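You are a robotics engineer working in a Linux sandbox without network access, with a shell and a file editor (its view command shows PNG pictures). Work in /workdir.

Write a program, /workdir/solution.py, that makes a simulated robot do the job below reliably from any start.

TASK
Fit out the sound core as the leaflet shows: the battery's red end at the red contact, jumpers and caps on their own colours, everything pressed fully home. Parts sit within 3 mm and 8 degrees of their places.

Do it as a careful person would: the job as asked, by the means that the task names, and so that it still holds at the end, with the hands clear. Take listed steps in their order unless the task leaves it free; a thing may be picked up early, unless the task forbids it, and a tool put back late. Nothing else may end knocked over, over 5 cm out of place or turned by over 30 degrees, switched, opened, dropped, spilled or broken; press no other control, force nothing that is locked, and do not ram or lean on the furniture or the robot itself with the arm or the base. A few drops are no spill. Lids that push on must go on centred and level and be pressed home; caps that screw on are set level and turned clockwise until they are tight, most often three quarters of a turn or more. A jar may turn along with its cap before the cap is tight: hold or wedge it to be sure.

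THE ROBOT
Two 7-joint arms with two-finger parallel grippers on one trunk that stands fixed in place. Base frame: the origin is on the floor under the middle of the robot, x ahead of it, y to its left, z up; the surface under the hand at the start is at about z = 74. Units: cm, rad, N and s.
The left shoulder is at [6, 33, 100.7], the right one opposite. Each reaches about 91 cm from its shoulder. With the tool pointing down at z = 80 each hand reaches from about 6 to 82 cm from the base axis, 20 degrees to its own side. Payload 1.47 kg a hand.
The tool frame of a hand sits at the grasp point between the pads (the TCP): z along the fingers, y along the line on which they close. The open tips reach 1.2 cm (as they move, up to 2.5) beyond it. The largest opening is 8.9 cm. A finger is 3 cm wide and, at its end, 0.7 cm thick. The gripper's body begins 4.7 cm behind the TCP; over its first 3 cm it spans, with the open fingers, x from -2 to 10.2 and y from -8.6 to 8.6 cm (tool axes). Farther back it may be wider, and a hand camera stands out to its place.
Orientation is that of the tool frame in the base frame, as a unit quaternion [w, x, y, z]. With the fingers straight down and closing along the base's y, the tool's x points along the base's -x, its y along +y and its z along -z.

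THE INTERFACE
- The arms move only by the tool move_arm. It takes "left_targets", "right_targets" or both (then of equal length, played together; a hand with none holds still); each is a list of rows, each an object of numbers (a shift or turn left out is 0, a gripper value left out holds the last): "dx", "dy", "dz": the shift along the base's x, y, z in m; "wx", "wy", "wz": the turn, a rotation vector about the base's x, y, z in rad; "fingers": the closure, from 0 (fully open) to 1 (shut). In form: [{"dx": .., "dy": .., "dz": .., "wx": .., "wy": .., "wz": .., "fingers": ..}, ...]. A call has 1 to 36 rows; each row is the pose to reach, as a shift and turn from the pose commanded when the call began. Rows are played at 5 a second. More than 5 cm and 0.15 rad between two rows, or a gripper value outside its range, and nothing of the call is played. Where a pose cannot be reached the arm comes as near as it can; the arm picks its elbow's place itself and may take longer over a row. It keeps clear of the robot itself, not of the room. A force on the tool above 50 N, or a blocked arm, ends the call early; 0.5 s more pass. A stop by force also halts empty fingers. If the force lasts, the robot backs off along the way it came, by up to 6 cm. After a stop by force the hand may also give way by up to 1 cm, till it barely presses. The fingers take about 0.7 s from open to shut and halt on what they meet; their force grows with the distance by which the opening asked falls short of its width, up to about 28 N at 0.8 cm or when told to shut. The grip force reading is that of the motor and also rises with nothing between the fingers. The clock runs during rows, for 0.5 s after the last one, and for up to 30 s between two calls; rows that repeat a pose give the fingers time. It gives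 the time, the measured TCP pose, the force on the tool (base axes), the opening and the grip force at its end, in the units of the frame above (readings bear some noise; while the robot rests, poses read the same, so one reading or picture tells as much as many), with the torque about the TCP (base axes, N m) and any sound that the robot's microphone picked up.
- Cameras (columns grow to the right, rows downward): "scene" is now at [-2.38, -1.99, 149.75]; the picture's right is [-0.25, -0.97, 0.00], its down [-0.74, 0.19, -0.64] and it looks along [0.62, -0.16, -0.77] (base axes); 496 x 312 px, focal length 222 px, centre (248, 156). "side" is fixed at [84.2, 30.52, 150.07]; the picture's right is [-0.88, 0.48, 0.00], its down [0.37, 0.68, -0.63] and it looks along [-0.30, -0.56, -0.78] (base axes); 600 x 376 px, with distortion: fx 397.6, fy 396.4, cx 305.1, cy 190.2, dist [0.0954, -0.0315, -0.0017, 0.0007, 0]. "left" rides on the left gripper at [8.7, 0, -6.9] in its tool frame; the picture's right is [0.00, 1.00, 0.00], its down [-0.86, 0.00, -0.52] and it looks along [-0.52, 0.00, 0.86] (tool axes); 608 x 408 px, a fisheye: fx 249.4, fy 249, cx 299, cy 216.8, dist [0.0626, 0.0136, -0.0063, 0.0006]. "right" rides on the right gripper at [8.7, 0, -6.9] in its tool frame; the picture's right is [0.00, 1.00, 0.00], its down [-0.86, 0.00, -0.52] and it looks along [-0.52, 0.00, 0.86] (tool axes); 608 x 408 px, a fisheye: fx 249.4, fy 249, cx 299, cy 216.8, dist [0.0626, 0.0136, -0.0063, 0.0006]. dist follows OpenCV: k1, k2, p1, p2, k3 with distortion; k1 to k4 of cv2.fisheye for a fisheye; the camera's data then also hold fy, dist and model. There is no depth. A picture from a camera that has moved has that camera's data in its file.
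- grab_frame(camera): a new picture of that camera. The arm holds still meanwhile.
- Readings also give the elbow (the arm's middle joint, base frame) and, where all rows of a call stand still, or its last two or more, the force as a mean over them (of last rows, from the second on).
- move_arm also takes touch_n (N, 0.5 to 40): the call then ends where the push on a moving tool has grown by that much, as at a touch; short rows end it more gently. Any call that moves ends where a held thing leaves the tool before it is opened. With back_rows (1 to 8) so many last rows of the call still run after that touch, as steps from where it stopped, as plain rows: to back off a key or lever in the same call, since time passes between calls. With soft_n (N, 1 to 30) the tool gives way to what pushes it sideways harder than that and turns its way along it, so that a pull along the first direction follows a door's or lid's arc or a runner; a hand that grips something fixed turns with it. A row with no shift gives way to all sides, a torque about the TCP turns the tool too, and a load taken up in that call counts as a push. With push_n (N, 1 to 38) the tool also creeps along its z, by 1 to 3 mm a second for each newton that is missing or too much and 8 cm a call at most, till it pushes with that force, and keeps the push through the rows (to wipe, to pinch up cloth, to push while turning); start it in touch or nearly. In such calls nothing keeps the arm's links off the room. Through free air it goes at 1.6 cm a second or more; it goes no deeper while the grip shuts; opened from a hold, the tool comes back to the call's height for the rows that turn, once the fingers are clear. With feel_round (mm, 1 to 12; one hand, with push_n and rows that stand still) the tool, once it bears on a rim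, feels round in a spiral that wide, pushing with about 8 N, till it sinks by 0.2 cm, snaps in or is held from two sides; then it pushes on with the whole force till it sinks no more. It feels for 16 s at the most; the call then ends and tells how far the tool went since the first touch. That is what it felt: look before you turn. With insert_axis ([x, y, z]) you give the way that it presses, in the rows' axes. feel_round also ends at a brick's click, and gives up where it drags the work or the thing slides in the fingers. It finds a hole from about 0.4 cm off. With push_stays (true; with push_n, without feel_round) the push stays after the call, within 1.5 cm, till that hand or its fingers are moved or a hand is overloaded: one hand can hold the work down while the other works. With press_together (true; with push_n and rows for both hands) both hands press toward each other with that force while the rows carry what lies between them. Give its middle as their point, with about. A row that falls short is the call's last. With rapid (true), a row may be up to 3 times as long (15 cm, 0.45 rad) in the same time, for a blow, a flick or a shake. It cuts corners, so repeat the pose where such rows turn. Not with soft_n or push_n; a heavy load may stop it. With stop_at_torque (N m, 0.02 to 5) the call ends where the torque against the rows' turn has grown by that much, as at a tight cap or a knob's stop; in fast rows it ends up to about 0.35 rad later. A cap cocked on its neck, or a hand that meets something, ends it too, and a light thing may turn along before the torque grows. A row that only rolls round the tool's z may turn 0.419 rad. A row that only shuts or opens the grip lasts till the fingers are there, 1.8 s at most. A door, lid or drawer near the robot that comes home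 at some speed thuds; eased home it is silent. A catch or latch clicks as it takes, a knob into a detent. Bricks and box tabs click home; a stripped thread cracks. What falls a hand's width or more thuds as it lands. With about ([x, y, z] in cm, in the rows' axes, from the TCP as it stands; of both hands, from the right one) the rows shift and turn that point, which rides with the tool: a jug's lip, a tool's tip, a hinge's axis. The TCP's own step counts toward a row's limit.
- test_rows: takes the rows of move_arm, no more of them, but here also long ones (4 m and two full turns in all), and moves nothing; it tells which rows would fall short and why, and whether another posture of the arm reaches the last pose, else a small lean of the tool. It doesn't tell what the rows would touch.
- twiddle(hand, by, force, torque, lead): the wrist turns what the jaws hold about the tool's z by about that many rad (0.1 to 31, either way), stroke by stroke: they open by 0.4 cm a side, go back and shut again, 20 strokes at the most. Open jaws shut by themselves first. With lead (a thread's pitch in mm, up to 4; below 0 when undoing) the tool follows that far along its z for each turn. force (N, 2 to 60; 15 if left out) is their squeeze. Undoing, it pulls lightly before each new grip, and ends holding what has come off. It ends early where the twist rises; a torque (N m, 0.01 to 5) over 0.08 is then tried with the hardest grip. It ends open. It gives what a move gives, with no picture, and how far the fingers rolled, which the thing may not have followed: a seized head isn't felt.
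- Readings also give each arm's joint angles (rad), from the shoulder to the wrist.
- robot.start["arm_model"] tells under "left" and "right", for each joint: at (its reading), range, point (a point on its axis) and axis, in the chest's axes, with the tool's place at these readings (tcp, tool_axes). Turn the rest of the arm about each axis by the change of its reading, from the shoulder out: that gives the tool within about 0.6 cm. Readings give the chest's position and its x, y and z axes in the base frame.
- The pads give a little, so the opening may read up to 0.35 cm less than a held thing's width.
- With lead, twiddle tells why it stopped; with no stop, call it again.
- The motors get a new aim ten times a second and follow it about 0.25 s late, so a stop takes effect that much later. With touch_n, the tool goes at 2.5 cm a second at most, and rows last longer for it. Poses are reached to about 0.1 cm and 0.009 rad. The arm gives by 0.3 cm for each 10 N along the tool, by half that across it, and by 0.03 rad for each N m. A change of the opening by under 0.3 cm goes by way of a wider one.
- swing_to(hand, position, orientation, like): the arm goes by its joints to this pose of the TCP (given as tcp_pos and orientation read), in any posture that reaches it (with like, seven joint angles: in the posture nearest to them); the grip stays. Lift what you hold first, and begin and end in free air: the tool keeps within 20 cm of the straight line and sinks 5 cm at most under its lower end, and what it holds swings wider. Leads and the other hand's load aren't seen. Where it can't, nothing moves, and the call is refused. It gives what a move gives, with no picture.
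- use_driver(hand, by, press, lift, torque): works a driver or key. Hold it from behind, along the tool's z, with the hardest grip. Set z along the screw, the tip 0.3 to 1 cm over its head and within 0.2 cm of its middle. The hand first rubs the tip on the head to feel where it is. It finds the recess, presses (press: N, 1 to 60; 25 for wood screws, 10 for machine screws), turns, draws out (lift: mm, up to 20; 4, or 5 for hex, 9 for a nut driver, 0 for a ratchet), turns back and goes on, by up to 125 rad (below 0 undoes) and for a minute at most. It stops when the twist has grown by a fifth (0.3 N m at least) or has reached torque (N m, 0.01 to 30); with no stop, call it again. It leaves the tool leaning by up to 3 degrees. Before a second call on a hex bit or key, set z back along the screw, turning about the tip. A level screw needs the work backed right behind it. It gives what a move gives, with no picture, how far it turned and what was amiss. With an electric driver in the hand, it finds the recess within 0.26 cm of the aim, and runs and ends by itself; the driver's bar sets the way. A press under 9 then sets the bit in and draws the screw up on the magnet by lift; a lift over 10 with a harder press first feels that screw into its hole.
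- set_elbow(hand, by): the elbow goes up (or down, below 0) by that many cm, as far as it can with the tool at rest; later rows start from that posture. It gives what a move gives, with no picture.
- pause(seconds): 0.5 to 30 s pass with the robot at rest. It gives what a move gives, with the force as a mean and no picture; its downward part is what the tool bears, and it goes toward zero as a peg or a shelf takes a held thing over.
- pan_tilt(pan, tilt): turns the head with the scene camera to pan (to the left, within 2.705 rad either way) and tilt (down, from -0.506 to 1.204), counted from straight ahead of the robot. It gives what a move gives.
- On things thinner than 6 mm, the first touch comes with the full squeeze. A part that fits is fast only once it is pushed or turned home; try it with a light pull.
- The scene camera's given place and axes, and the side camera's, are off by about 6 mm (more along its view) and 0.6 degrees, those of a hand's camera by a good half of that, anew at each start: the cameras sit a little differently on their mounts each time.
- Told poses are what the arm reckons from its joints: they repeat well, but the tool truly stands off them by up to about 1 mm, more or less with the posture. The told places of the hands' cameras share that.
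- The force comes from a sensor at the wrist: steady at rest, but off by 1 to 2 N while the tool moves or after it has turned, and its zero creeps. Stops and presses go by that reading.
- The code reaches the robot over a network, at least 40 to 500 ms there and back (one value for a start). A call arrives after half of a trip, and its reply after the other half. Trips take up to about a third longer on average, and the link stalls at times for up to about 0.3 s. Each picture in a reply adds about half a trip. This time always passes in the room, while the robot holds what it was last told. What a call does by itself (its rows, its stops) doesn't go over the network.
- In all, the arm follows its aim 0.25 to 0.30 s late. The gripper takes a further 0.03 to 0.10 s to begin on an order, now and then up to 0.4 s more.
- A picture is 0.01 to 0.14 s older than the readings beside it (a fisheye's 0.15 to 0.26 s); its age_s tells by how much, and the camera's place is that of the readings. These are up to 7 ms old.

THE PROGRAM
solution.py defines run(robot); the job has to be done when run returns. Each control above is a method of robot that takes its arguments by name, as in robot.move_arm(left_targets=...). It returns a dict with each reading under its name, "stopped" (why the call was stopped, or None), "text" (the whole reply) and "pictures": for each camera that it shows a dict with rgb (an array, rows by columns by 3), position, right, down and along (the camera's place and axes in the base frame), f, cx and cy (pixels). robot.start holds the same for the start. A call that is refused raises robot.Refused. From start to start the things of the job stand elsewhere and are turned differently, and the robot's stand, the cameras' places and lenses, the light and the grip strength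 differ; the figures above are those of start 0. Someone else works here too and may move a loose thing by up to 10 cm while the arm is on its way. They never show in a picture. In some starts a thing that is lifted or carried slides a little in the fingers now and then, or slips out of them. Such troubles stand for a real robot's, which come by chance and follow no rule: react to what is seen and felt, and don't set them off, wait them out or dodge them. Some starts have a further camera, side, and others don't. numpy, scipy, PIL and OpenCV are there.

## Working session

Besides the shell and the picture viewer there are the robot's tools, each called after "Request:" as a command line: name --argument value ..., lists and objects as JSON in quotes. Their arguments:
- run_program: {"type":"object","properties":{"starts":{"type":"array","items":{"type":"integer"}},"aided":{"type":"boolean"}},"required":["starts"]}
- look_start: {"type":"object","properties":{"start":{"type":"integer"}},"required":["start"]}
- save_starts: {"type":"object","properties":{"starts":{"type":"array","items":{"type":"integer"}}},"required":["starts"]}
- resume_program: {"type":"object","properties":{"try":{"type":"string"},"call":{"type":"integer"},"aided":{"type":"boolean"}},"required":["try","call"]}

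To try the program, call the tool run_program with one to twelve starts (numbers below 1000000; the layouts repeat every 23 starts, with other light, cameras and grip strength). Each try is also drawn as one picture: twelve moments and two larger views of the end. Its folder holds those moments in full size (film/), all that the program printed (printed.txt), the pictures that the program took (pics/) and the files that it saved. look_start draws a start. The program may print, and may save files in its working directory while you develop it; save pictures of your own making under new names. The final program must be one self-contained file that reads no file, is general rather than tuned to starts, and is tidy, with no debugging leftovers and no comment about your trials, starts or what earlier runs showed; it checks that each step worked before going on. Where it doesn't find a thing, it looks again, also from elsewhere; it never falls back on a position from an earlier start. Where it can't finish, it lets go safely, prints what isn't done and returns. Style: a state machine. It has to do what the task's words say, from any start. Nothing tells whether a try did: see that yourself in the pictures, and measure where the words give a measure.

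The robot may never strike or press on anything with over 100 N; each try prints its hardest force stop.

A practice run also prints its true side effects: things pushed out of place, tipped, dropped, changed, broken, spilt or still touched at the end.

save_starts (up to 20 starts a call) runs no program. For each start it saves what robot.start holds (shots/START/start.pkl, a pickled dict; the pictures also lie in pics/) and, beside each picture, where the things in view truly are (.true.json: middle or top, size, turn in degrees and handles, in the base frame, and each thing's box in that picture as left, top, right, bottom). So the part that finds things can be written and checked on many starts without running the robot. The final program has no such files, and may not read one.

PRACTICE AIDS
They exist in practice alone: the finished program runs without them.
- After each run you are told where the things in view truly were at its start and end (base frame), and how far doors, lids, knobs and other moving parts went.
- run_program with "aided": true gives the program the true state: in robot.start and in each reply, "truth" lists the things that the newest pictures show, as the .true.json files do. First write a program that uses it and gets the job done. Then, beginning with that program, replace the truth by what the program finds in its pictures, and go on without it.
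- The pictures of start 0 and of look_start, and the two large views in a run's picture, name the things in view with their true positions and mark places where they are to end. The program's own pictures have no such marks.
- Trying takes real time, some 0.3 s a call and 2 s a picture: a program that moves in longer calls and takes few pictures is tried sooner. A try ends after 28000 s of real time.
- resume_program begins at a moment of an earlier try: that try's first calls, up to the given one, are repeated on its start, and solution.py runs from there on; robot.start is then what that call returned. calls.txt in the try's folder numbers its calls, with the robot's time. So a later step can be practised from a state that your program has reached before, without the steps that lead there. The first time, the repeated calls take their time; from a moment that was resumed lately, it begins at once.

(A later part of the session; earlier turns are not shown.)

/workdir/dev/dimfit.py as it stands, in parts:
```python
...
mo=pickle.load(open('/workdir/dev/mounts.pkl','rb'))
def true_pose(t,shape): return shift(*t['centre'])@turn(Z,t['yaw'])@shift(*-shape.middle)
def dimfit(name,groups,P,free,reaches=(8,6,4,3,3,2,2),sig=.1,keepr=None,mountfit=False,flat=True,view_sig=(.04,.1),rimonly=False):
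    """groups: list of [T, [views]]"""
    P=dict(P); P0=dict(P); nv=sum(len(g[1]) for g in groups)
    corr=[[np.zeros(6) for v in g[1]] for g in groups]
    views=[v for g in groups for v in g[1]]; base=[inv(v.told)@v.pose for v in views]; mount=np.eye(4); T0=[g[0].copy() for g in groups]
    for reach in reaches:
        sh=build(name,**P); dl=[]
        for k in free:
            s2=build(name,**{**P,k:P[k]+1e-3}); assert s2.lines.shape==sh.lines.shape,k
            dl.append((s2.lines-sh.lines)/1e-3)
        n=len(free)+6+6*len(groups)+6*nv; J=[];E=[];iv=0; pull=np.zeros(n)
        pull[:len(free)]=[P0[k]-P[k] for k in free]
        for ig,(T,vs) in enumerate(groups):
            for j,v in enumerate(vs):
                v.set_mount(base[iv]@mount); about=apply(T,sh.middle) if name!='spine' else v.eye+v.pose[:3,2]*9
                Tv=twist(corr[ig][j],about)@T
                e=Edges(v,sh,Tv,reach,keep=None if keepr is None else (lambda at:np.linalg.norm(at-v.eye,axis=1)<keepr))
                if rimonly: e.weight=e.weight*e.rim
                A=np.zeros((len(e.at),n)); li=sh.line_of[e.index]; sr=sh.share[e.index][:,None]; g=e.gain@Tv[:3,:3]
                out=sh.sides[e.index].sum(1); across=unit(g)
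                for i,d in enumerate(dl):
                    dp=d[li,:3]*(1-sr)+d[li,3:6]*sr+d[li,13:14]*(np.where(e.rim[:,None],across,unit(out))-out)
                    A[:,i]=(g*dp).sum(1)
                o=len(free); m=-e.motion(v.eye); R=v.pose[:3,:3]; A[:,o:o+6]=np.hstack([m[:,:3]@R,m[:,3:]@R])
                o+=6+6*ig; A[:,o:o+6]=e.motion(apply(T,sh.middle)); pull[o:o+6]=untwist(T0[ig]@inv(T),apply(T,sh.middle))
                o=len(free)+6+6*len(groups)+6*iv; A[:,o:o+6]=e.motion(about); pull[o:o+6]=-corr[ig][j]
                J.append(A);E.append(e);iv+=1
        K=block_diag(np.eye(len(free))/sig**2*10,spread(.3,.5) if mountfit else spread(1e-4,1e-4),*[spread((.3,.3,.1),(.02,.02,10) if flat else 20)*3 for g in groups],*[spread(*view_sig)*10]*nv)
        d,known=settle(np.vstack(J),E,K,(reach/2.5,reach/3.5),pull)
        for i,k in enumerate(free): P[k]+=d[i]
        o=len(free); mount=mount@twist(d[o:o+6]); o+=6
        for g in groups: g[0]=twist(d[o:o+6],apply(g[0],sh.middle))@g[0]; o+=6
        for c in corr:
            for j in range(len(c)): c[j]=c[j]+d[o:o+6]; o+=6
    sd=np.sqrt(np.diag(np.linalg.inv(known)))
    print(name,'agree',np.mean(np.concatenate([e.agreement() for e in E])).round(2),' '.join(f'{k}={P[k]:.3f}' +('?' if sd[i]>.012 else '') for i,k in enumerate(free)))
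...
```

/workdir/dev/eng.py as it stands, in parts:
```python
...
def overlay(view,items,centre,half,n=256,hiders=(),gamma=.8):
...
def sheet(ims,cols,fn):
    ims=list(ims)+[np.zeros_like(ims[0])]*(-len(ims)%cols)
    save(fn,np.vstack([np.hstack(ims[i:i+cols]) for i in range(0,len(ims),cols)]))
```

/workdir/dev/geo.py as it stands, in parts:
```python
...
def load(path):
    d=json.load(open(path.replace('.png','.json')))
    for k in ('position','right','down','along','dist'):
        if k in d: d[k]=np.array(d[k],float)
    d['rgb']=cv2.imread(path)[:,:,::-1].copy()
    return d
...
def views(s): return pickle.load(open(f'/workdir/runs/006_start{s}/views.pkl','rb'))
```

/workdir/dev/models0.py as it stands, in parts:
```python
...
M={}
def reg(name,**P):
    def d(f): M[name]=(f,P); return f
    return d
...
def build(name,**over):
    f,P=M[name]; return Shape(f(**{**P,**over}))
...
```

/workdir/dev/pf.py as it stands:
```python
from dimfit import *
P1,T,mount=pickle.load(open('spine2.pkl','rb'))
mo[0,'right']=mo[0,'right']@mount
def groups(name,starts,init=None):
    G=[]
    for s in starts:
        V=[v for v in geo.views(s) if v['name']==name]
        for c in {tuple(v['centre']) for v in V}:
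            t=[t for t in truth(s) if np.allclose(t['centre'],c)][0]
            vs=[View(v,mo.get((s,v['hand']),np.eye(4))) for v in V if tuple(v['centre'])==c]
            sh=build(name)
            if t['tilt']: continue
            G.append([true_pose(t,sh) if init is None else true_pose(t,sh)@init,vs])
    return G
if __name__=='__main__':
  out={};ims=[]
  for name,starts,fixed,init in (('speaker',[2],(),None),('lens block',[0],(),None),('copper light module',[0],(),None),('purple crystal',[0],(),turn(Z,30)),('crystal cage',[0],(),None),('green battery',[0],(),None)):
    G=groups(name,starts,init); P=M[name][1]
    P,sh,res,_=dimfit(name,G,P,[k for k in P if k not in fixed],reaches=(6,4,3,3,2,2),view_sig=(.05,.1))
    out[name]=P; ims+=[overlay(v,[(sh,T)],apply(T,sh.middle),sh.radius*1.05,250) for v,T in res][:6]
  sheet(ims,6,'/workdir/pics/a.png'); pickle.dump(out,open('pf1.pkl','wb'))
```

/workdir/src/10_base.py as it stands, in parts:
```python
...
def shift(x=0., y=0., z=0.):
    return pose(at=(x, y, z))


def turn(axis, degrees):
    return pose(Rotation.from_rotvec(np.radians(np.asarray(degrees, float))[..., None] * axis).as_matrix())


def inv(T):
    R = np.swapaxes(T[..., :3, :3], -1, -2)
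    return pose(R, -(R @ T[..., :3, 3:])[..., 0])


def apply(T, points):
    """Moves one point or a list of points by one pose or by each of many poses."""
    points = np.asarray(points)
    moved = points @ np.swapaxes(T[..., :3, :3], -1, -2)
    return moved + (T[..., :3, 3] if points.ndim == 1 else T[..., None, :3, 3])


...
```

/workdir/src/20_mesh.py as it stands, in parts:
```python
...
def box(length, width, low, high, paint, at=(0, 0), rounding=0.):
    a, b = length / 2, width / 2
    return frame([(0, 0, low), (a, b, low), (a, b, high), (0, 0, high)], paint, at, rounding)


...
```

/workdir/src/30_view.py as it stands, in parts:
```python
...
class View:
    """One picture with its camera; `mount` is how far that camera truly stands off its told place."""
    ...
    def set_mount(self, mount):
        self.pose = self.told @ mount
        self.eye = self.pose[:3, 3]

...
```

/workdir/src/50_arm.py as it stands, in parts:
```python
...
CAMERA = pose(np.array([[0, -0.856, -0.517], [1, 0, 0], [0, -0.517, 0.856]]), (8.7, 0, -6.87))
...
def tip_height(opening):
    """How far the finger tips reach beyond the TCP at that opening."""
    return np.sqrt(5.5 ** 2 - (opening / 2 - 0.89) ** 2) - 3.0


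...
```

Request:
run_program --starts '[1,2,4,5,6,8,9,11,13,14,16,19]' --aided true

```text
start 1: the program ran to its end; ended at 86 s after 44 calls; force stops 0; side effects: none; picture: runs/010_start1/film.png
truly, at the start (base frame, cm): speaker middle [62.0, 26.3, 75.3], turned -175.0 degrees; lens block middle [53.0, -27.1, 76.4], turned -141.0 degrees; copper light module middle [67.2, -47.0, 75.2], turned 149.0 degrees; purple crystal middle [74.4, -30.6, 75.3], turned -129.0 degrees; crystal cage middle [66.7, -34.1, 77.0], turned -134.0 degrees; green battery middle [61.1, 14.5, 76.0], turned -151.0 degrees; battery clip middle [70.3, -1.4, 76.2], turned 167.0 degrees; battery clip middle [74.3, 26.0, 75.4], turned 142.0 degrees; sound card middle [48.2, -15.5, 75.9], turned -20.0 degrees; red jumper middle [76.0, 9.5, 74.6], turned -21.0 degrees; white jumper middle [68.1, 8.5, 76.1], turned 104.0 degrees; cutoff pin middle [54.7, -2.1, 76.1], turned 96.0 degrees; switch block middle [45.8, -44.0, 75.1], turned 15.0 degrees; orange button cap middle [46.8, -33.7, 74.6], turned 24.0 degrees; blue button cap middle [57.9, -42.4, 75.7], turned -109.0 degrees; core spine middle [60.8, -10.2, 76.2], turned -90.0 degrees
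truly, at the end (base frame, cm): speaker middle [62.0, 26.3, 75.3], turned -175.0 degrees; lens block middle [53.0, -27.1, 76.4], turned -141.0 degrees; copper light module middle [67.2, -47.0, 75.2], turned 149.0 degrees; purple crystal middle [74.4, -30.6, 75.3], turned -129.0 degrees; crystal cage middle [66.7, -34.1, 77.0], turned -134.0 degrees; green battery middle [61.1, 14.5, 76.0], turned -151.0 degrees; battery clip middle [70.3, -1.4, 76.2], turned 167.0 degrees; battery clip middle [74.3, 26.0, 75.4], turned 142.0 degrees; sound card middle [48.2, -15.5, 75.9], turned -20.0 degrees; red jumper middle [76.0, 9.5, 74.6], turned -21.0 degrees; white jumper middle [68.1, 8.5, 76.1], turned 104.0 degrees; cutoff pin middle [54.7, -2.1, 76.1], turned 96.0 degrees; switch block middle [45.8, -44.0, 75.1], turned 15.0 degrees; orange button cap middle [46.8, -33.7, 74.6], turned 24.0 degrees; blue button cap middle [57.9, -42.4, 75.7], turned -109.0 degrees
solution.py:552: RuntimeWarning: invalid value encountered in arccos
  off=np.degrees(np.arccos((G@CAMERA)[:,:3,2]@unit(target-eye)))
86.1

start 2: the program ran to its end; ended at 91 s after 44 calls; force stops 0; side effects: none; picture: runs/010_start2/film.png
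truly, at the start (base frame, cm): speaker middle [57.0, 23.3, 76.4], turned 4.0 degrees; lens block middle [66.5, -40.4, 75.3], turned 82.0 degrees; copper light module middle [65.6, -4.6, 76.3], turned -141.0 degrees; purple crystal middle [50.3, -6.3, 76.4], turned 176.0 degrees; crystal cage middle [56.9, -30.5, 77.0], turned 148.0 degrees; green battery middle [50.1, 14.9, 76.0], turned 82.0 degrees; battery clip middle [45.2, 5.0, 75.1], turned 49.0 degrees; battery clip middle [67.5, 23.7, 76.2], turned -14.0 degrees; sound card middle [52.6, -23.3, 76.0], turned -178.0 degrees; red jumper middle [69.4, 5.1, 76.1], turned 117.0 degrees; white jumper middle [74.7, 0.8, 75.0], turned -176.0 degrees; cutoff pin middle [61.8, 20.8, 76.1], turned -70.0 degrees; switch block middle [73.7, 11.0, 75.9], turned -60.0 degrees; orange button cap middle [66.1, -24.5, 75.7], turned 58.0 degrees; blue button cap middle [64.1, -30.0, 75.7], turned -51.0 degrees; core spine middle [60.8, -5.2, 76.2], turned -90.0 degrees
truly, at the end (base frame, cm): speaker middle [57.0, 23.3, 76.4], turned 4.0 degrees; lens block middle [66.5, -40.4, 75.3], turned 82.0 degrees; copper light module middle [65.6, -4.6, 76.3], turned -141.0 degrees; purple crystal middle [50.3, -6.3, 76.4], turned 176.0 degrees; crystal cage middle [56.9, -30.5, 77.0], turned 148.0 degrees; green battery middle [50.1, 14.9, 76.0], turned 82.0 degrees; battery clip middle [45.2, 5.0, 75.1], turned 49.0 degrees; battery clip middle [67.5, 23.7, 76.2], turned -14.0 degrees; sound card middle [52.6, -23.3, 76.0], turned -178.0 degrees; red jumper middle [69.4, 5.1, 76.1], turned 117.0 degrees; white jumper middle [74.7, 0.8, 75.0], turned -176.0 degrees; cutoff pin middle [61.8, 20.8, 76.1], turned -70.0 degrees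; switch block middle [73.7, 11.0, 75.9], turned -60.0 degrees; orange button cap middle [66.1, -24.5, 75.7], turned 58.0 degrees; blue button cap middle [64.1, -30.0, 75.7], turned -51.0 degrees
solution.py:552: RuntimeWarning: invalid value encountered in arccos
  off=np.degrees(np.arccos((G@CAMERA)[:,:3,2]@unit(target-eye)))
90.5

start 4: the program ran to its end; ended at 87 s after 44 calls; force stops 0; side effects: none; picture: runs/010_start4/film.png
truly, at the start (base frame, cm): speaker middle [52.4, 5.7, 76.4], turned -72.0 degrees; lens block middle [66.9, -37.7, 75.3], turned -172.0 degrees; copper light module middle [50.1, -27.9, 76.3], turned -104.0 degrees; purple crystal middle [62.8, -26.5, 76.4], turned -15.0 degrees; crystal cage middle [45.2, -20.8, 75.4], turned -88.0 degrees; green battery middle [48.5, 9.6, 75.9], turned -174.0 degrees; battery clip middle [72.5, 37.9, 75.1], turned 95.0 degrees; battery clip middle [54.6, 33.2, 76.2], turned 112.0 degrees; sound card middle [75.0, 17.1, 75.4], turned 110.0 degrees; red jumper middle [72.7, 10.6, 76.1], turned -20.0 degrees; white jumper middle [74.8, 8.0, 74.6], turned 55.0 degrees; cutoff pin middle [53.7, -15.6, 76.1], turned 171.0 degrees; switch block middle [74.7, -1.6, 75.6], turned -70.0 degrees; orange button cap middle [55.7, -24.5, 75.7], turned 61.0 degrees; blue button cap middle [65.9, -32.6, 75.7], turned 110.0 degrees; core spine middle [60.8, -0.2, 76.2], turned -90.0 degrees
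truly, at the end (base frame, cm): speaker middle [52.4, 5.7, 76.4], turned -72.0 degrees; lens block middle [66.9, -37.7, 75.3], turned -172.0 degrees; copper light module middle [50.1, -27.9, 76.3], turned -104.0 degrees; purple crystal middle [62.8, -26.5, 76.4], turned -15.0 degrees; crystal cage middle [45.2, -20.8, 75.4], turned -88.0 degrees; green battery middle [48.5, 9.6, 75.9], turned -174.0 degrees; battery clip middle [72.5, 37.9, 75.1], turned 95.0 degrees; battery clip middle [54.6, 33.2, 76.2], turned 112.0 degrees; sound card middle [75.0, 17.1, 75.4], turned 110.0 degrees; red jumper middle [72.7, 10.6, 76.1], turned -20.0 degrees; white jumper middle [74.8, 8.0, 74.6], turned 55.0 degrees; cutoff pin middle [53.7, -15.6, 76.1], turned 171.0 degrees; switch block middle [74.7, -1.6, 75.6], turned -70.0 degrees; orange button cap middle [55.7, -24.5, 75.7], turned 61.0 degrees; blue button cap middle [65.9, -32.6, 75.7], turned 110.0 degrees
solution.py:552: RuntimeWarning: invalid value encountered in arccos
  off=np.degrees(np.arccos((G@CAMERA)[:,:3,2]@unit(target-eye)))
87.1

start 5: the program ran to its end; ended at 76 s after 44 calls; force stops 0; side effects: none; picture: runs/010_start5/film.png
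truly, at the start (base frame, cm): speaker middle [69.6, 12.4, 76.4], turned 158.0 degrees; lens block middle [50.9, -30.6, 75.3], turned 54.0 degrees; copper light module middle [49.0, -43.5, 75.2], turned -100.0 degrees; purple crystal middle [53.9, -20.5, 76.4], turned 52.0 degrees; crystal cage middle [67.0, -37.6, 77.0], turned 7.0 degrees; green battery middle [64.3, 4.7, 76.0], turned 125.0 degrees; battery clip middle [73.4, 23.3, 75.1], turned 82.0 degrees; battery clip middle [50.4, -8.0, 75.1], turned -26.0 degrees; sound card middle [77.3, -16.2, 76.0], turned 12.0 degrees; red jumper middle [69.8, 22.0, 74.6], turned -91.0 degrees; white jumper middle [70.5, 0.0, 76.1], turned -167.0 degrees; cutoff pin middle [77.1, 2.9, 76.1], turned 153.0 degrees; switch block middle [55.8, -4.2, 76.2], turned -72.0 degrees; orange button cap middle [55.9, -36.9, 75.7], turned 59.0 degrees; blue button cap middle [61.5, -38.7, 75.7], turned 155.0 degrees; core spine middle [65.8, -15.2, 76.2], turned -90.0 degrees
truly, at the end (base frame, cm): speaker middle [69.6, 12.4, 76.4], turned 158.0 degrees; lens block middle [50.9, -30.6, 75.3], turned 54.0 degrees; copper light module middle [49.0, -43.5, 75.2], turned -100.0 degrees; purple crystal middle [53.9, -20.5, 76.4], turned 52.0 degrees; crystal cage middle [67.0, -37.6, 77.0], turned 7.0 degrees; green battery middle [64.3, 4.7, 76.0], turned 125.0 degrees; battery clip middle [73.4, 23.3, 75.1], turned 82.0 degrees; battery clip middle [50.4, -8.0, 75.1], turned -26.0 degrees; sound card middle [77.3, -16.2, 76.0], turned 12.0 degrees; red jumper middle [69.8, 22.0, 74.6], turned -91.0 degrees; white jumper middle [70.5, 0.0, 76.1], turned -167.0 degrees; cutoff pin middle [77.1, 2.9, 76.1], turned 153.0 degrees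; switch block middle [55.8, -4.2, 76.2], turned -72.0 degrees; orange button cap middle [55.9, -36.9, 75.7], turned 59.0 degrees; blue button cap middle [61.5, -38.7, 75.7], turned 155.0 degrees
solution.py:552: RuntimeWarning: invalid value encountered in arccos
  off=np.degrees(np.arccos((G@CAMERA)[:,:3,2]@unit(target-eye)))
75.5

start 6: the program ran to its end; ended at 82 s after 44 calls; force stops 0; side effects: none; picture: runs/010_start6/film.png
truly, at the start (base frame, cm): speaker middle [52.3, 2.0, 76.4], turned 76.0 degrees; lens block middle [49.6, -27.5, 76.4], turned -92.0 degrees; copper light module middle [71.3, -53.7, 75.2], turned 98.0 degrees; purple crystal middle [56.2, -14.2, 76.4], turned 6.0 degrees; crystal cage middle [75.9, -41.4, 75.4], turned 90.0 degrees; green battery middle [53.6, 14.5, 76.0], turned 178.0 degrees; battery clip middle [52.6, -10.6, 76.2], turned -107.0 degrees; battery clip middle [64.4, 15.5, 76.2], turned -54.0 degrees; sound card middle [46.5, 4.5, 74.9], turned 84.0 degrees; red jumper middle [67.2, 5.1, 76.1], turned 135.0 degrees; white jumper middle [74.2, -1.3, 75.0], turned -13.0 degrees; cutoff pin middle [53.9, -38.4, 76.1], turned -60.0 degrees; switch block middle [74.9, -45.0, 75.1], turned -60.0 degrees; orange button cap middle [49.8, -40.6, 75.7], turned 40.0 degrees; blue button cap middle [62.9, -47.1, 75.7], turned -157.0 degrees; core spine middle [60.8, -15.2, 76.2], turned -90.0 degrees
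truly, at the end (base frame, cm): speaker middle [52.3, 2.0, 76.4], turned 76.0 degrees; lens block middle [49.6, -27.5, 76.4], turned -92.0 degrees; copper light module middle [71.3, -53.7, 75.2], turned 98.0 degrees; purple crystal middle [56.2, -14.2, 76.4], turned 6.0 degrees; crystal cage middle [75.9, -41.4, 75.4], turned 90.0 degrees; green battery middle [53.6, 14.5, 76.0], turned 178.0 degrees; battery clip middle [52.6, -10.6, 76.2], turned -107.0 degrees; battery clip middle [64.4, 15.5, 76.2], turned -54.0 degrees; sound card middle [46.5, 4.5, 74.9], turned 84.0 degrees; red jumper middle [67.2, 5.1, 76.1], turned 135.0 degrees; white jumper middle [74.2, -1.3, 75.0], turned -13.0 degrees; cutoff pin middle [53.9, -38.4, 76.1], turned -60.0 degrees; switch block middle [74.9, -45.0, 75.1], turned -60.0 degrees; orange button cap middle [49.8, -40.6, 75.7], turned 40.0 degrees; blue button cap middle [62.9, -47.1, 75.7], turned -157.0 degrees
solution.py:552: RuntimeWarning: invalid value encountered in arccos
  off=np.degrees(np.arccos((G@CAMERA)[:,:3,2]@unit(target-eye)))
81.4

start 8: the program ran to its end; ended at 78 s after 44 calls; force stops 0; side effects: none; picture: runs/010_start8/film.png
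truly, at the start (base frame, cm): speaker middle [65.6, 24.1, 75.3], turned 100.0 degrees; lens block middle [55.4, -34.1, 76.4], turned 91.0 degrees; copper light module middle [72.1, -22.7, 76.3], turned -170.0 degrees; purple crystal middle [61.7, -32.5, 76.4], turned 2.0 degrees; crystal cage middle [72.6, -45.6, 77.0], turned -93.0 degrees; green battery middle [45.5, 10.4, 74.9], turned -147.0 degrees; battery clip middle [50.3, -1.6, 76.2], turned -19.0 degrees; battery clip middle [60.3, 11.1, 76.2], turned 136.0 degrees; sound card middle [66.8, -12.3, 76.0], turned -104.0 degrees; red jumper middle [68.7, 8.3, 76.1], turned 169.0 degrees; white jumper middle [68.3, -5.4, 76.1], turned -74.0 degrees; cutoff pin middle [71.8, 7.4, 76.1], turned 122.0 degrees; switch block middle [74.1, 2.4, 75.8], turned -137.0 degrees; orange button cap middle [51.1, -33.3, 75.7], turned -9.0 degrees; blue button cap middle [45.6, -42.1, 74.6], turned 150.0 degrees; core spine middle [60.8, -15.2, 76.2], turned -90.0 degrees
truly, at the end (base frame, cm): speaker middle [65.6, 24.1, 75.3], turned 100.0 degrees; lens block middle [55.4, -34.1, 76.4], turned 91.0 degrees; copper light module middle [72.1, -22.7, 76.3], turned -170.0 degrees; purple crystal middle [61.7, -32.5, 76.4], turned 2.0 degrees; crystal cage middle [72.6, -45.6, 77.0], turned -93.0 degrees; green battery middle [45.5, 10.4, 74.9], turned -147.0 degrees; battery clip middle [50.3, -1.6, 76.2], turned -19.0 degrees; battery clip middle [60.3, 11.1, 76.2], turned 136.0 degrees; sound card middle [66.8, -12.3, 76.0], turned -104.0 degrees; red jumper middle [68.7, 8.3, 76.1], turned 169.0 degrees; white jumper middle [68.3, -5.4, 76.1], turned -74.0 degrees; cutoff pin middle [71.8, 7.4, 76.1], turned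 122.0 degrees; switch block middle [74.1, 2.4, 75.8], turned -137.0 degrees; orange button cap middle [51.1, -33.3, 75.7], turned -9.0 degrees; blue button cap middle [45.6, -42.1, 74.6], turned 150.0 degrees
solution.py:552: RuntimeWarning: invalid value encountered in arccos
  off=np.degrees(np.arccos((G@CAMERA)[:,:3,2]@unit(target-eye)))
77.7

start 9: the program ran to its end; ended at 84 s after 44 calls; force stops 0; side effects: none; picture: runs/010_start9/film.png
truly, at the start (base frame, cm): speaker middle [44.4, 24.6, 75.3], turned 51.0 degrees; lens block middle [46.1, -38.1, 75.3], turned 82.0 degrees; copper light module middle [75.3, -9.2, 75.2], turned 108.0 degrees; purple crystal middle [54.9, 4.8, 76.4], turned 155.0 degrees; crystal cage middle [49.5, -6.4, 77.0], turned 167.0 degrees; green battery middle [64.0, 24.3, 76.0], turned -12.0 degrees; battery clip middle [76.1, 27.5, 75.1], turned 42.0 degrees; battery clip middle [51.2, 11.5, 76.2], turned 100.0 degrees; sound card middle [59.1, 31.1, 75.2], turned -5.0 degrees; red jumper middle [67.5, 9.0, 76.1], turned -109.0 degrees; white jumper middle [66.6, -1.5, 76.1], turned 84.0 degrees; cutoff pin middle [65.6, 13.4, 76.1], turned -176.0 degrees; switch block middle [49.1, 2.6, 76.2], turned -37.0 degrees; orange button cap middle [55.9, -30.7, 75.7], turned 87.0 degrees; blue button cap middle [76.3, -35.7, 74.6], turned -2.0 degrees; core spine middle [60.8, -5.2, 76.2], turned -90.0 degrees
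truly, at the end (base frame, cm): speaker middle [44.4, 24.6, 75.3], turned 51.0 degrees; lens block middle [46.1, -38.1, 75.3], turned 82.0 degrees; copper light module middle [75.3, -9.2, 75.2], turned 108.0 degrees; purple crystal middle [54.9, 4.8, 76.4], turned 155.0 degrees; crystal cage middle [49.5, -6.4, 77.0], turned 167.0 degrees; green battery middle [64.0, 24.3, 76.0], turned -12.0 degrees; battery clip middle [76.1, 27.5, 75.1], turned 42.0 degrees; battery clip middle [51.2, 11.5, 76.2], turned 100.0 degrees; sound card middle [59.1, 31.1, 75.2], turned -5.0 degrees; red jumper middle [67.5, 9.0, 76.1], turned -109.0 degrees; white jumper middle [66.6, -1.5, 76.1], turned 84.0 degrees; cutoff pin middle [65.6, 13.4, 76.1], turned -176.0 degrees; switch block middle [49.1, 2.6, 76.2], turned -37.0 degrees; orange button cap middle [55.9, -30.7, 75.7], turned 87.0 degrees; blue button cap middle [76.3, -35.7, 74.6], turned -2.0 degrees
solution.py:552: RuntimeWarning: invalid value encountered in arccos
  off=np.degrees(np.arccos((G@CAMERA)[:,:3,2]@unit(target-eye)))
83.7

start 11: the program ran to its end; ended at 71 s after 44 calls; force stops 0; side effects: none; picture: runs/010_start11/film.png
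truly, at the start (base frame, cm): speaker middle [71.9, -3.8, 76.4], turned -98.0 degrees; lens block middle [71.3, -42.5, 76.4], turned 2.0 degrees; copper light module middle [53.9, -18.3, 76.3], turned 8.0 degrees; purple crystal middle [43.6, -25.4, 75.3], turned 7.0 degrees; crystal cage middle [75.8, -13.9, 75.4], turned 90.0 degrees; green battery middle [60.7, 18.3, 76.0], turned 154.0 degrees; battery clip middle [50.7, -11.6, 76.2], turned -28.0 degrees; battery clip middle [49.2, 25.8, 75.4], turned 48.0 degrees; sound card middle [75.9, 15.0, 74.9], turned -149.0 degrees; red jumper middle [72.5, 21.6, 76.1], turned 17.0 degrees; white jumper middle [75.1, 6.0, 74.6], turned 116.0 degrees; cutoff pin middle [76.2, -40.0, 75.0], turned -17.0 degrees; switch block middle [57.3, 9.7, 76.2], turned -170.0 degrees; orange button cap middle [58.6, -27.9, 75.7], turned -81.0 degrees; blue button cap middle [66.1, -40.5, 75.7], turned -106.0 degrees; core spine middle [60.8, -10.2, 76.2], turned -90.0 degrees
truly, at the end (base frame, cm): speaker middle [71.9, -3.8, 76.4], turned -98.0 degrees; lens block middle [71.3, -42.5, 76.4], turned 2.0 degrees; copper light module middle [53.9, -18.3, 76.3], turned 8.0 degrees; purple crystal middle [43.6, -25.4, 75.3], turned 7.0 degrees; crystal cage middle [75.8, -13.9, 75.4], turned 90.0 degrees; green battery middle [60.7, 18.3, 76.0], turned 154.0 degrees; battery clip middle [50.7, -11.6, 76.2], turned -28.0 degrees; battery clip middle [49.2, 25.8, 75.4], turned 48.0 degrees; sound card middle [75.9, 15.0, 74.9], turned -149.0 degrees; red jumper middle [72.5, 21.6, 76.1], turned 17.0 degrees; white jumper middle [75.1, 6.0, 74.6], turned 116.0 degrees; cutoff pin middle [76.2, -40.0, 75.0], turned -17.0 degrees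; switch block middle [57.3, 9.7, 76.2], turned -170.0 degrees; orange button cap middle [58.6, -27.9, 75.7], turned -81.0 degrees; blue button cap middle [66.1, -40.5, 75.7], turned -106.0 degrees
solution.py:552: RuntimeWarning: invalid value encountered in arccos
  off=np.degrees(np.arccos((G@CAMERA)[:,:3,2]@unit(target-eye)))
71.2

start 13: the program ran to its end; ended at 86 s after 44 calls; force stops 0; side effects: none; picture: runs/010_start13/film.png
truly, at the start (base frame, cm): speaker middle [75.0, -0.6, 74.6], turned 91.0 degrees; lens block middle [48.9, -41.3, 76.4], turned -27.0 degrees; copper light module middle [49.7, -51.8, 75.0], turned -135.0 degrees; purple crystal middle [72.1, -8.8, 76.4], turned 171.0 degrees; crystal cage middle [72.0, -52.5, 75.9], turned 90.0 degrees; green battery middle [45.1, 8.0, 74.9], turned 155.0 degrees; battery clip middle [61.8, 22.5, 75.1], turned 92.0 degrees; battery clip middle [45.6, -19.3, 75.1], turned 132.0 degrees; sound card middle [73.4, -28.4, 75.9], turned -13.0 degrees; red jumper middle [68.8, 4.5, 76.1], turned -126.0 degrees; white jumper middle [67.6, -7.5, 76.1], turned 47.0 degrees; cutoff pin middle [70.3, 11.1, 76.1], turned 171.0 degrees; switch block middle [72.5, -17.7, 76.2], turned 32.0 degrees; orange button cap middle [41.7, -33.3, 74.6], turned 119.0 degrees; blue button cap middle [54.6, -52.1, 74.6], turned -70.0 degrees; core spine middle [60.8, -15.2, 76.2], turned -90.0 degrees
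truly, at the end (base frame, cm): speaker middle [75.0, -0.6, 74.6], turned 91.0 degrees; lens block middle [48.9, -41.3, 76.4], turned -27.0 degrees; copper light module middle [49.7, -51.8, 75.0], turned -135.0 degrees; purple crystal middle [72.1, -8.8, 76.4], turned 171.0 degrees; crystal cage middle [72.0, -52.5, 75.9], turned 90.0 degrees; green battery middle [45.1, 8.0, 74.9], turned 155.0 degrees; battery clip middle [61.8, 22.5, 75.1], turned 92.0 degrees; battery clip middle [45.6, -19.3, 75.1], turned 132.0 degrees; sound card middle [73.4, -28.4, 75.9], turned -13.0 degrees; red jumper middle [68.8, 4.5, 76.1], turned -126.0 degrees; white jumper middle [67.6, -7.5, 76.1], turned 47.0 degrees; cutoff pin middle [70.3, 11.1, 76.1], turned 171.0 degrees; switch block middle [72.5, -17.7, 76.2], turned 32.0 degrees; orange button cap middle [41.7, -33.3, 74.6], turned 119.0 degrees; blue button cap middle [54.6, -52.1, 74.6], turned -70.0 degrees
solution.py:552: RuntimeWarning: invalid value encountered in arccos
  off=np.degrees(np.arccos((G@CAMERA)[:,:3,2]@unit(target-eye)))
85.4

start 14: the program ran to its end; ended at 76 s after 44 calls; force stops 0; side effects: none; picture: runs/010_start14/film.png
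truly, at the start (base frame, cm): speaker middle [50.7, 19.9, 76.4], turned -109.0 degrees; lens block middle [54.8, -21.8, 76.4], turned 53.0 degrees; copper light module middle [74.9, -18.6, 75.2], turned -113.0 degrees; purple crystal middle [71.1, -43.9, 76.4], turned 0.0 degrees; crystal cage middle [75.6, -35.7, 75.9], turned 28.0 degrees; green battery middle [69.8, 27.6, 74.9], turned -54.0 degrees; battery clip middle [75.0, 19.1, 75.3], turned -54.0 degrees; battery clip middle [77.5, 16.4, 75.1], turned 33.0 degrees; sound card middle [47.2, 5.9, 75.5], turned 103.0 degrees; red jumper middle [75.7, 8.8, 75.0], turned 114.0 degrees; white jumper middle [76.2, 2.9, 74.8], turned -85.0 degrees; cutoff pin middle [52.7, -32.9, 76.1], turned -177.0 degrees; switch block middle [55.3, -0.6, 76.2], turned -57.0 degrees; orange button cap middle [49.8, -26.8, 75.7], turned 33.0 degrees; blue button cap middle [65.1, -37.9, 75.7], turned 67.0 degrees; folded green t-shirt middle [45.9, 85.5, 77.1], turned -89.0 degrees
truly, at the end (base frame, cm): speaker middle [50.7, 19.9, 76.4], turned -109.0 degrees; lens block middle [54.8, -21.8, 76.4], turned 53.0 degrees; copper light module middle [74.9, -18.6, 75.2], turned -113.0 degrees; purple crystal middle [71.1, -43.9, 76.4], turned 0.0 degrees; crystal cage middle [75.6, -35.7, 75.9], turned 28.0 degrees; green battery middle [69.8, 27.6, 74.9], turned -54.0 degrees; battery clip middle [75.0, 19.1, 75.3], turned -54.0 degrees; battery clip middle [77.5, 16.4, 75.1], turned 33.0 degrees; sound card middle [47.2, 5.9, 75.5], turned 103.0 degrees; red jumper middle [75.7, 8.8, 75.0], turned 114.0 degrees; white jumper middle [76.2, 2.9, 74.8], turned -85.0 degrees; cutoff pin middle [52.7, -32.9, 76.1], turned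 -177.0 degrees; switch block middle [55.3, -0.6, 76.2], turned -57.0 degrees; orange button cap middle [49.8, -26.8, 75.7], turned 33.0 degrees; blue button cap middle [65.1, -37.9, 75.7], turned 67.0 degrees
solution.py:552: RuntimeWarning: invalid value encountered in arccos
  off=np.degrees(np.arccos((G@CAMERA)[:,:3,2]@unit(target-eye)))
76.0

start 16: the program ran to its end; ended at 84 s after 44 calls; force stops 0; side effects: none; picture: runs/010_start16/film.png
truly, at the start (base frame, cm): speaker middle [45.7, 29.2, 75.3], turned 85.0 degrees; lens block middle [75.0, -34.1, 74.5], turned 114.0 degrees; copper light module middle [56.4, -38.2, 75.2], turned -57.0 degrees; purple crystal middle [63.2, -32.3, 76.4], turned -67.0 degrees; crystal cage middle [46.3, -36.2, 75.4], turned -53.0 degrees; green battery middle [47.6, 18.8, 74.9], turned 89.0 degrees; battery clip middle [44.5, 12.7, 75.1], turned -136.0 degrees; battery clip middle [53.5, -2.0, 76.2], turned 171.0 degrees; sound card middle [47.5, -14.3, 75.4], turned -89.0 degrees; red jumper middle [71.2, 23.9, 76.1], turned -47.0 degrees; white jumper middle [67.8, 9.3, 76.1], turned -10.0 degrees; cutoff pin middle [56.9, -30.7, 76.1], turned -131.0 degrees; switch block middle [65.9, -10.2, 76.2], turned 88.0 degrees; orange button cap middle [55.2, -19.1, 75.7], turned 28.0 degrees; blue button cap middle [47.8, -23.7, 74.6], turned 150.0 degrees; core spine middle [60.8, -0.2, 76.2], turned -90.0 degrees
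truly, at the end (base frame, cm): speaker middle [45.7, 29.2, 75.3], turned 85.0 degrees; lens block middle [75.0, -34.1, 74.5], turned 114.0 degrees; copper light module middle [56.4, -38.2, 75.2], turned -57.0 degrees; purple crystal middle [63.2, -32.3, 76.4], turned -67.0 degrees; crystal cage middle [46.3, -36.2, 75.4], turned -53.0 degrees; green battery middle [47.6, 18.8, 74.9], turned 89.0 degrees; battery clip middle [44.5, 12.7, 75.1], turned -136.0 degrees; battery clip middle [53.5, -2.0, 76.2], turned 171.0 degrees; sound card middle [47.5, -14.3, 75.4], turned -89.0 degrees; red jumper middle [71.2, 23.9, 76.1], turned -47.0 degrees; white jumper middle [67.8, 9.3, 76.1], turned -10.0 degrees; cutoff pin middle [56.9, -30.7, 76.1], turned -131.0 degrees; switch block middle [68.0, -17.9, 76.2], turned 93.0 degrees; orange button cap middle [55.2, -19.1, 75.7], turned 28.0 degrees; blue button cap middle [47.8, -23.7, 74.6], turned 150.0 degrees
solution.py:552: RuntimeWarning: invalid value encountered in arccos
  off=np.degrees(np.arccos((G@CAMERA)[:,:3,2]@unit(target-eye)))
84.2

start 19: the program ran to its end; ended at 71 s after 44 calls; force stops 0; side effects: none; picture: runs/010_start19/film.png
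truly, at the start (base frame, cm): speaker middle [63.5, 18.7, 75.3], turned -128.0 degrees; lens block middle [75.4, -24.8, 75.3], turned 95.0 degrees; copper light module middle [56.0, -59.4, 75.2], turned 171.0 degrees; purple crystal middle [44.6, -13.7, 75.3], turned 41.0 degrees; crystal cage middle [64.6, -57.1, 75.9], turned 20.0 degrees; green battery middle [69.7, -5.2, 76.0], turned -45.0 degrees; battery clip middle [45.2, 3.3, 75.1], turned 117.0 degrees; battery clip middle [53.3, 11.9, 76.2], turned -32.0 degrees; sound card middle [74.3, 12.9, 75.7], turned 41.0 degrees; red jumper middle [76.0, 5.8, 74.8], turned -117.0 degrees; white jumper middle [74.9, -8.9, 75.0], turned -75.0 degrees; cutoff pin middle [45.6, -12.4, 75.0], turned -146.0 degrees; switch block middle [48.2, -24.3, 76.1], turned 31.0 degrees; orange button cap middle [56.3, -36.6, 75.7], turned -76.0 degrees; blue button cap middle [38.9, -33.9, 74.6], turned -107.0 degrees; core spine middle [60.8, -20.2, 76.2], turned -90.0 degrees
truly, at the end (base frame, cm): speaker middle [63.5, 18.7, 75.3], turned -128.0 degrees; lens block middle [75.4, -24.8, 75.3], turned 95.0 degrees; copper light module middle [56.0, -59.4, 75.2], turned 171.0 degrees; purple crystal middle [44.6, -13.7, 75.3], turned 41.0 degrees; crystal cage middle [64.6, -57.1, 75.9], turned 20.0 degrees; green battery middle [69.7, -5.2, 76.0], turned -45.0 degrees; battery clip middle [45.2, 3.3, 75.1], turned 117.0 degrees; battery clip middle [53.3, 11.9, 76.2], turned -32.0 degrees; sound card middle [74.3, 12.9, 75.7], turned 41.0 degrees; red jumper middle [76.0, 5.8, 74.8], turned -117.0 degrees; white jumper middle [74.9, -8.9, 75.0], turned -75.0 degrees; cutoff pin middle [45.6, -12.4, 75.0], turned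 -146.0 degrees; switch block middle [48.2, -24.3, 76.1], turned 31.0 degrees; orange button cap middle [56.3, -36.6, 75.7], turned -76.0 degrees; blue button cap middle [38.9, -33.9, 74.6], turned -107.0 degrees; core spine middle [60.8, -20.2, 76.2], turned -90.0 degrees
solution.py:552: RuntimeWarning: invalid value encountered in arccos
  off=np.degrees(np.arccos((G@CAMERA)[:,:3,2]@unit(target-eye)))
71.5
```

```bash
cd /workdir; ls runs; grep -h -c "True" runs/010_*/log.txt; grep -H -E "none|False" runs/010_*/log.txt
```

```text
002_start1
004_start0
005_start0
006_start0
006_start16
006_start19
006_start2
006_start8
006_start9
007_start0
007_start3
008_start0
008_start3
009_start0
010_start1
010_start11
010_start13
010_start14
010_start16
010_start19
010_start2
010_start4
010_start5
010_start6
010_start8
010_start9
24
24
24
24
24
24
24
24
24
24
24
24
```

```bash
cd /workdir/dev; cat >> eng.py <<'E'
def survey(s):
    d=sorted(glob.glob(f'/workdir/runs/008_start{s}/views.pkl')+glob.glob(f'/workdir/runs/01[01]_start{s}/views.pkl'))[-1]
    return pickle.load(open(d,'rb'))
SURVEYED=[0,1,2,3,4,5,6,8,9,11,13,14,16,19]
E
cat >> models0.py <<'E'
@reg('fingers',g=4.44,t=1.2,w=1.5,th=.7,rw=.8,rt=1.3,rz=.8,rd=.1,L=3.8)
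def _(g,t,w,th,rw,rt,rz,rd,L):
    return [b for s in(1,-1) for b in(box(2*w,th,t-L,t,'black',(0,s*(g+th/2)),rd),box(2*rw,rt-th,t-L,t-rz,'black',(0,s*(g+(th+rt)/2)),rd))]
E
cat > f0.py <<'E'
from pf import *
V=[v for v in geo.views(0) if v['hand']=='right']
im=np.median([v['rgb'] for v in V[::3]],0)
v=View({**V[0],'rgb':im},mo[0,'right']); T=v.told@inv(CAMERA); sh=build('fingers')
o=[overlay(v,[(sh,T)]*k,apply(T,np.array([0,y,-1.])),4,500,gamma=.5) for y in(-5,5) for k in(0,1)]
fs=sorted(glob.glob('/workdir/runs/005_start0/pics/*left.png'));print(len(fs))
for f in fs[1:9:2]:
    v=View(geo.load(f),mo[0,'left']); T=v.told@inv(CAMERA); o.append(overlay(v,[],apply(T,np.array([0,0,-.5])),7,500,gamma=.5))
sheet([cv2.resize(i,(380,380)) for i in o],4,'/workdir/pics/a.png')
E
python f0.py
```

```text
9
```

View /workdir/pics/a.png

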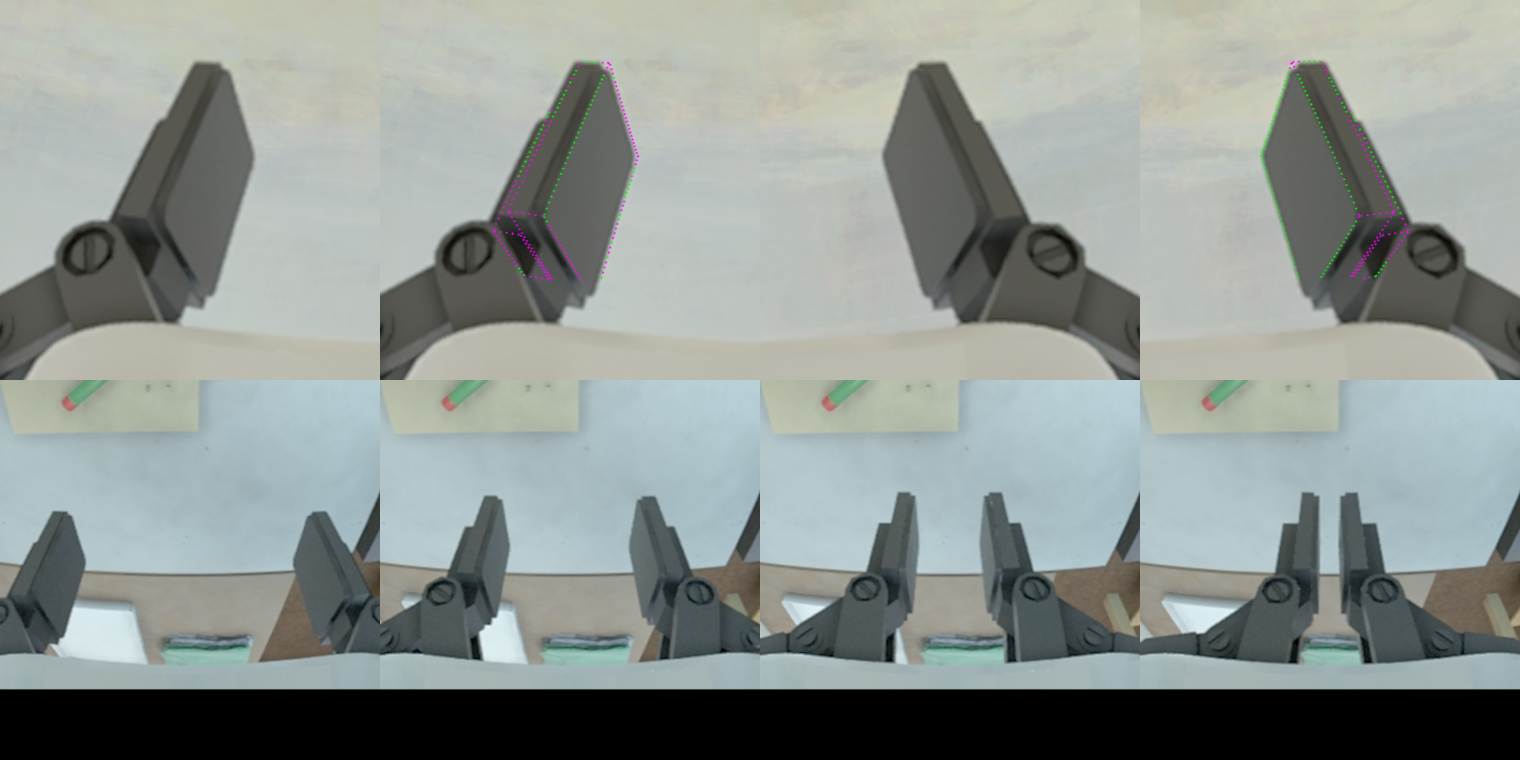

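```bash
cd /workdir/dev; grep fingers ../runs/005_start0/printed.txt; cat >> models0.py <<'E'
@reg('finger',g=0.,pw=1.42,pt=.08,pth=.2,w=1.5,th=.7,rw=.8,rt=1.3,rz=.8,L=3.8,t=0.)
def _(g,pw,pt,pth,w,th,rw,rt,rz,L,t):
    return [box(2*pw,pth-g,-L,-pt,'black',(0,(pth+g)/2)),box(2*w,th-pth,-L,t,'black',(0,(th+pth)/2)),box(2*rw,rt-th,-L,-rz,'black',(0,(th+rt)/2))]
E
sed -i 's/view_sig=(.04,.1),rimonly=False)/view_sig=(.04,.1),rimonly=False,frozen=False,keep=None)/; s/\*\[spread((.3,.3,.1),(.02,.02,10) if flat else 20)\*3 for g in groups\]/*[spread(1e-4,1e-4) if frozen else spread((.3,.3,.1),(.02,.02,10) if flat else 20)*3 for g in groups]/; s/keep=None if keepr is None/keep=keep if keepr is None/' dimfit.py
cat > f1.py <<'E'
from pf import *
import re
fs=sorted(glob.glob('/workdir/runs/005_start0/pics/*left.png'))
ops=[float(l.split()[2]) for l in open('/workdir/runs/005_start0/printed.txt') if l.startswith('fingers')]
print(fs,ops)
vs=[]
for f,o in zip(fs[1:],ops):
    if o<.5: continue
    for a in (0,180):
        v=View(geo.load(f)); v.told=inv(turn(Z,a)@shift(0,o/2,tip_height(o)))@CAMERA; v.set_mount(mo[0,'left']); vs.append(v)
P=M['finger'][1]
P,sh,res,m=dimfit('finger',[[np.eye(4),vs]],P,[k for k in P if k not in('t','L')],reaches=(4,3,2,2,2),mountfit=True,frozen=True,view_sig=(.005,.01),rimonly=True,keep=lambda at:at[:,2]>-2.6)
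sheet([overlay(v,[(sh,T)],np.array([0,.5,-1.5]),2.6,300,gamma=.5) for v,T in res],5,'/workdir/pics/a.png')
E
python f1.py
```

```text
fingers 0.8 1.76 0.0
fingers 0 8.83 0.0
fingers 0.8 1.81 0.0
fingers 0 8.88 0.0
fingers 0 8.88 0.0
fingers 0.2 7.08 0.0
fingers 0.4 5.28 0.1
fingers 0.6 3.6 0.1
fingers 0.7 2.67 0.1
fingers 0.8 1.81 0.0
fingers 0.9 0.8 0.0
fingers 1 0.0 22.2
fingers 1 0.0 22.7
fingers 0.8 1.81 0.0
fingers 0 8.88 0.1
['/workdir/runs/005_start0/pics/000_left.png', '/workdir/runs/005_start0/pics/027_left.png', '/workdir/runs/005_start0/pics/030_left.png', '/workdir/runs/005_start0/pics/034_left.png', '/workdir/runs/005_start0/pics/037_left.png', '/workdir/runs/005_start0/pics/041_left.png', '/workdir/runs/005_start0/pics/044_left.png', '/workdir/runs/005_start0/pics/048_left.png', '/workdir/runs/005_start0/pics/051_left.png'] [1.76, 8.83, 1.81, 8.88, 8.88, 7.08, 5.28, 3.6, 2.67, 1.81, 0.8, 0.0, 0.0, 1.81, 8.88]
finger agree 0.05 g=-0.043? pw=1.456? pt=0.077? pth=0.206? w=1.510? th=0.720? rw=0.800? rt=1.303? rz=0.804?
 view corr rms [0. 0. 0. 0. 0. 0.] mount [-0.282 -0.157 -0.144 -0.005  0.02  -0.018]
```

View /workdir/pics/a.png

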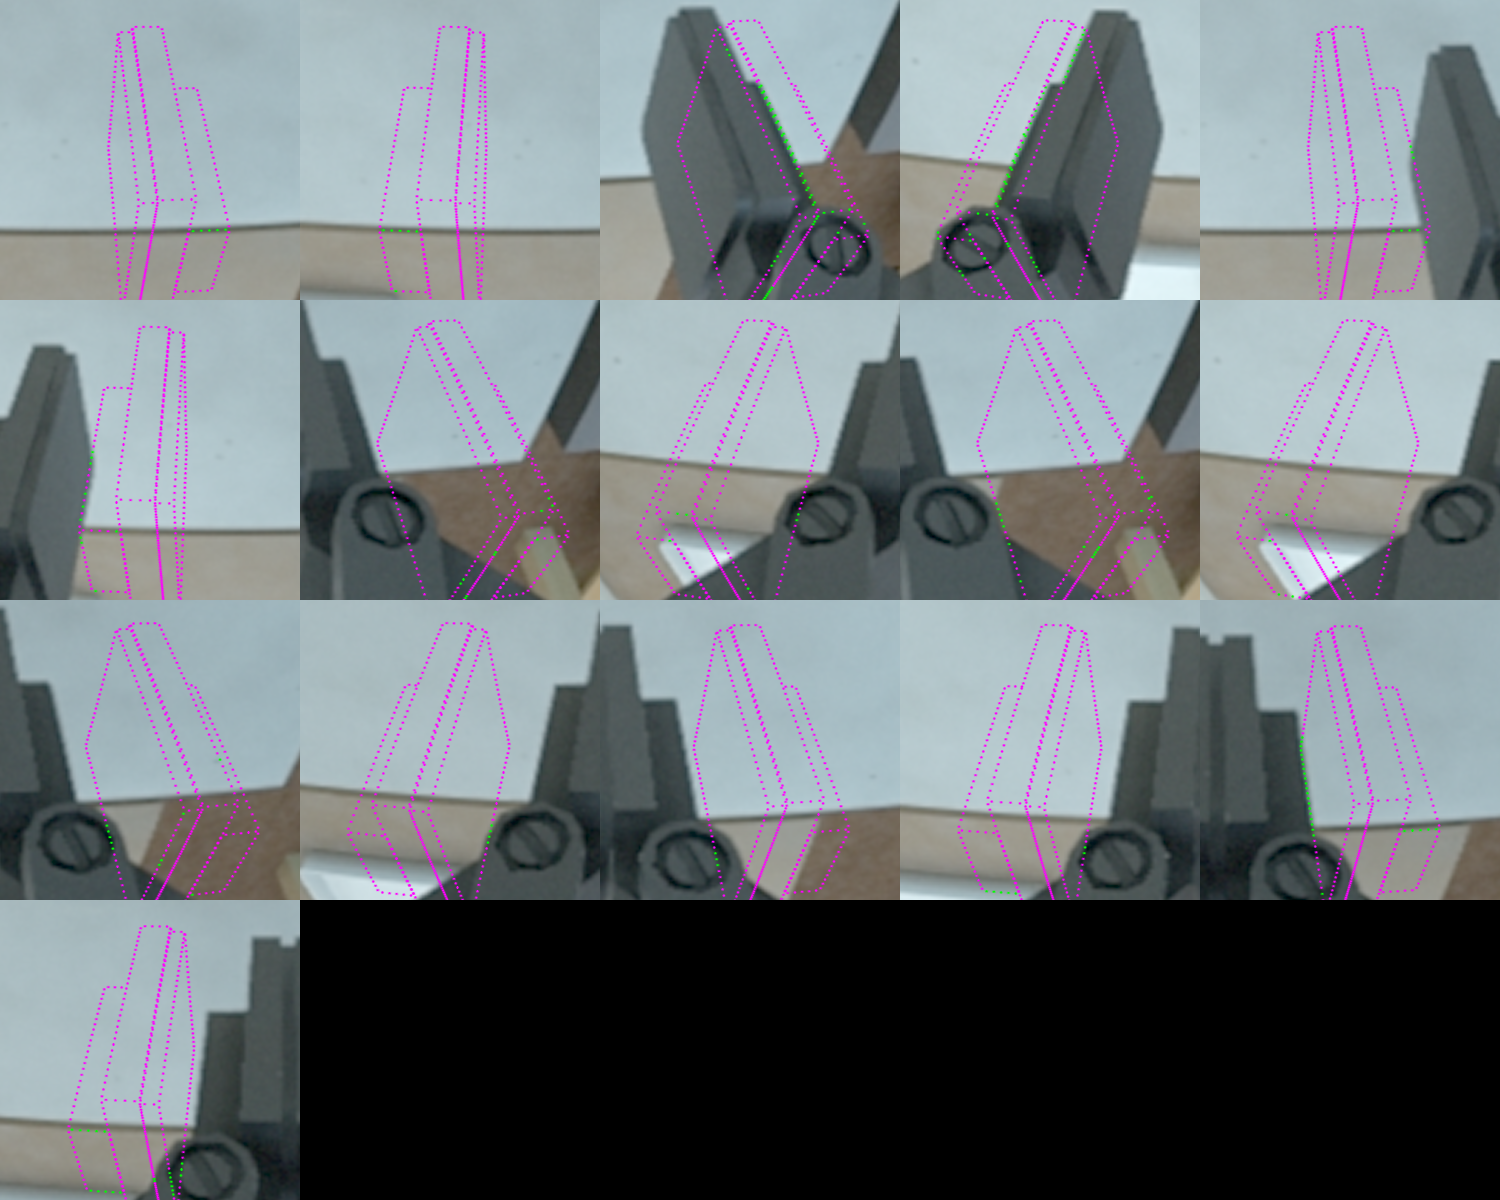

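```bash
cd /workdir/dev; sed -i 's/for f,o in zip(fs\[1:\],ops):/for f,o in zip(fs[1:],ops[4:]):/; s/print(fs,ops)//' f1.py; python f1.py
```

```text
finger agree 0.69 g=0.018 pw=1.499? pt=-0.005? pth=0.217 w=1.481? th=0.704 rw=0.758? rt=1.348 rz=0.805?
 view corr rms [0. 0. 0. 0. 0. 0.] mount [ 0.061  0.085  0.33   0.021 -0.006 -0.003]
```

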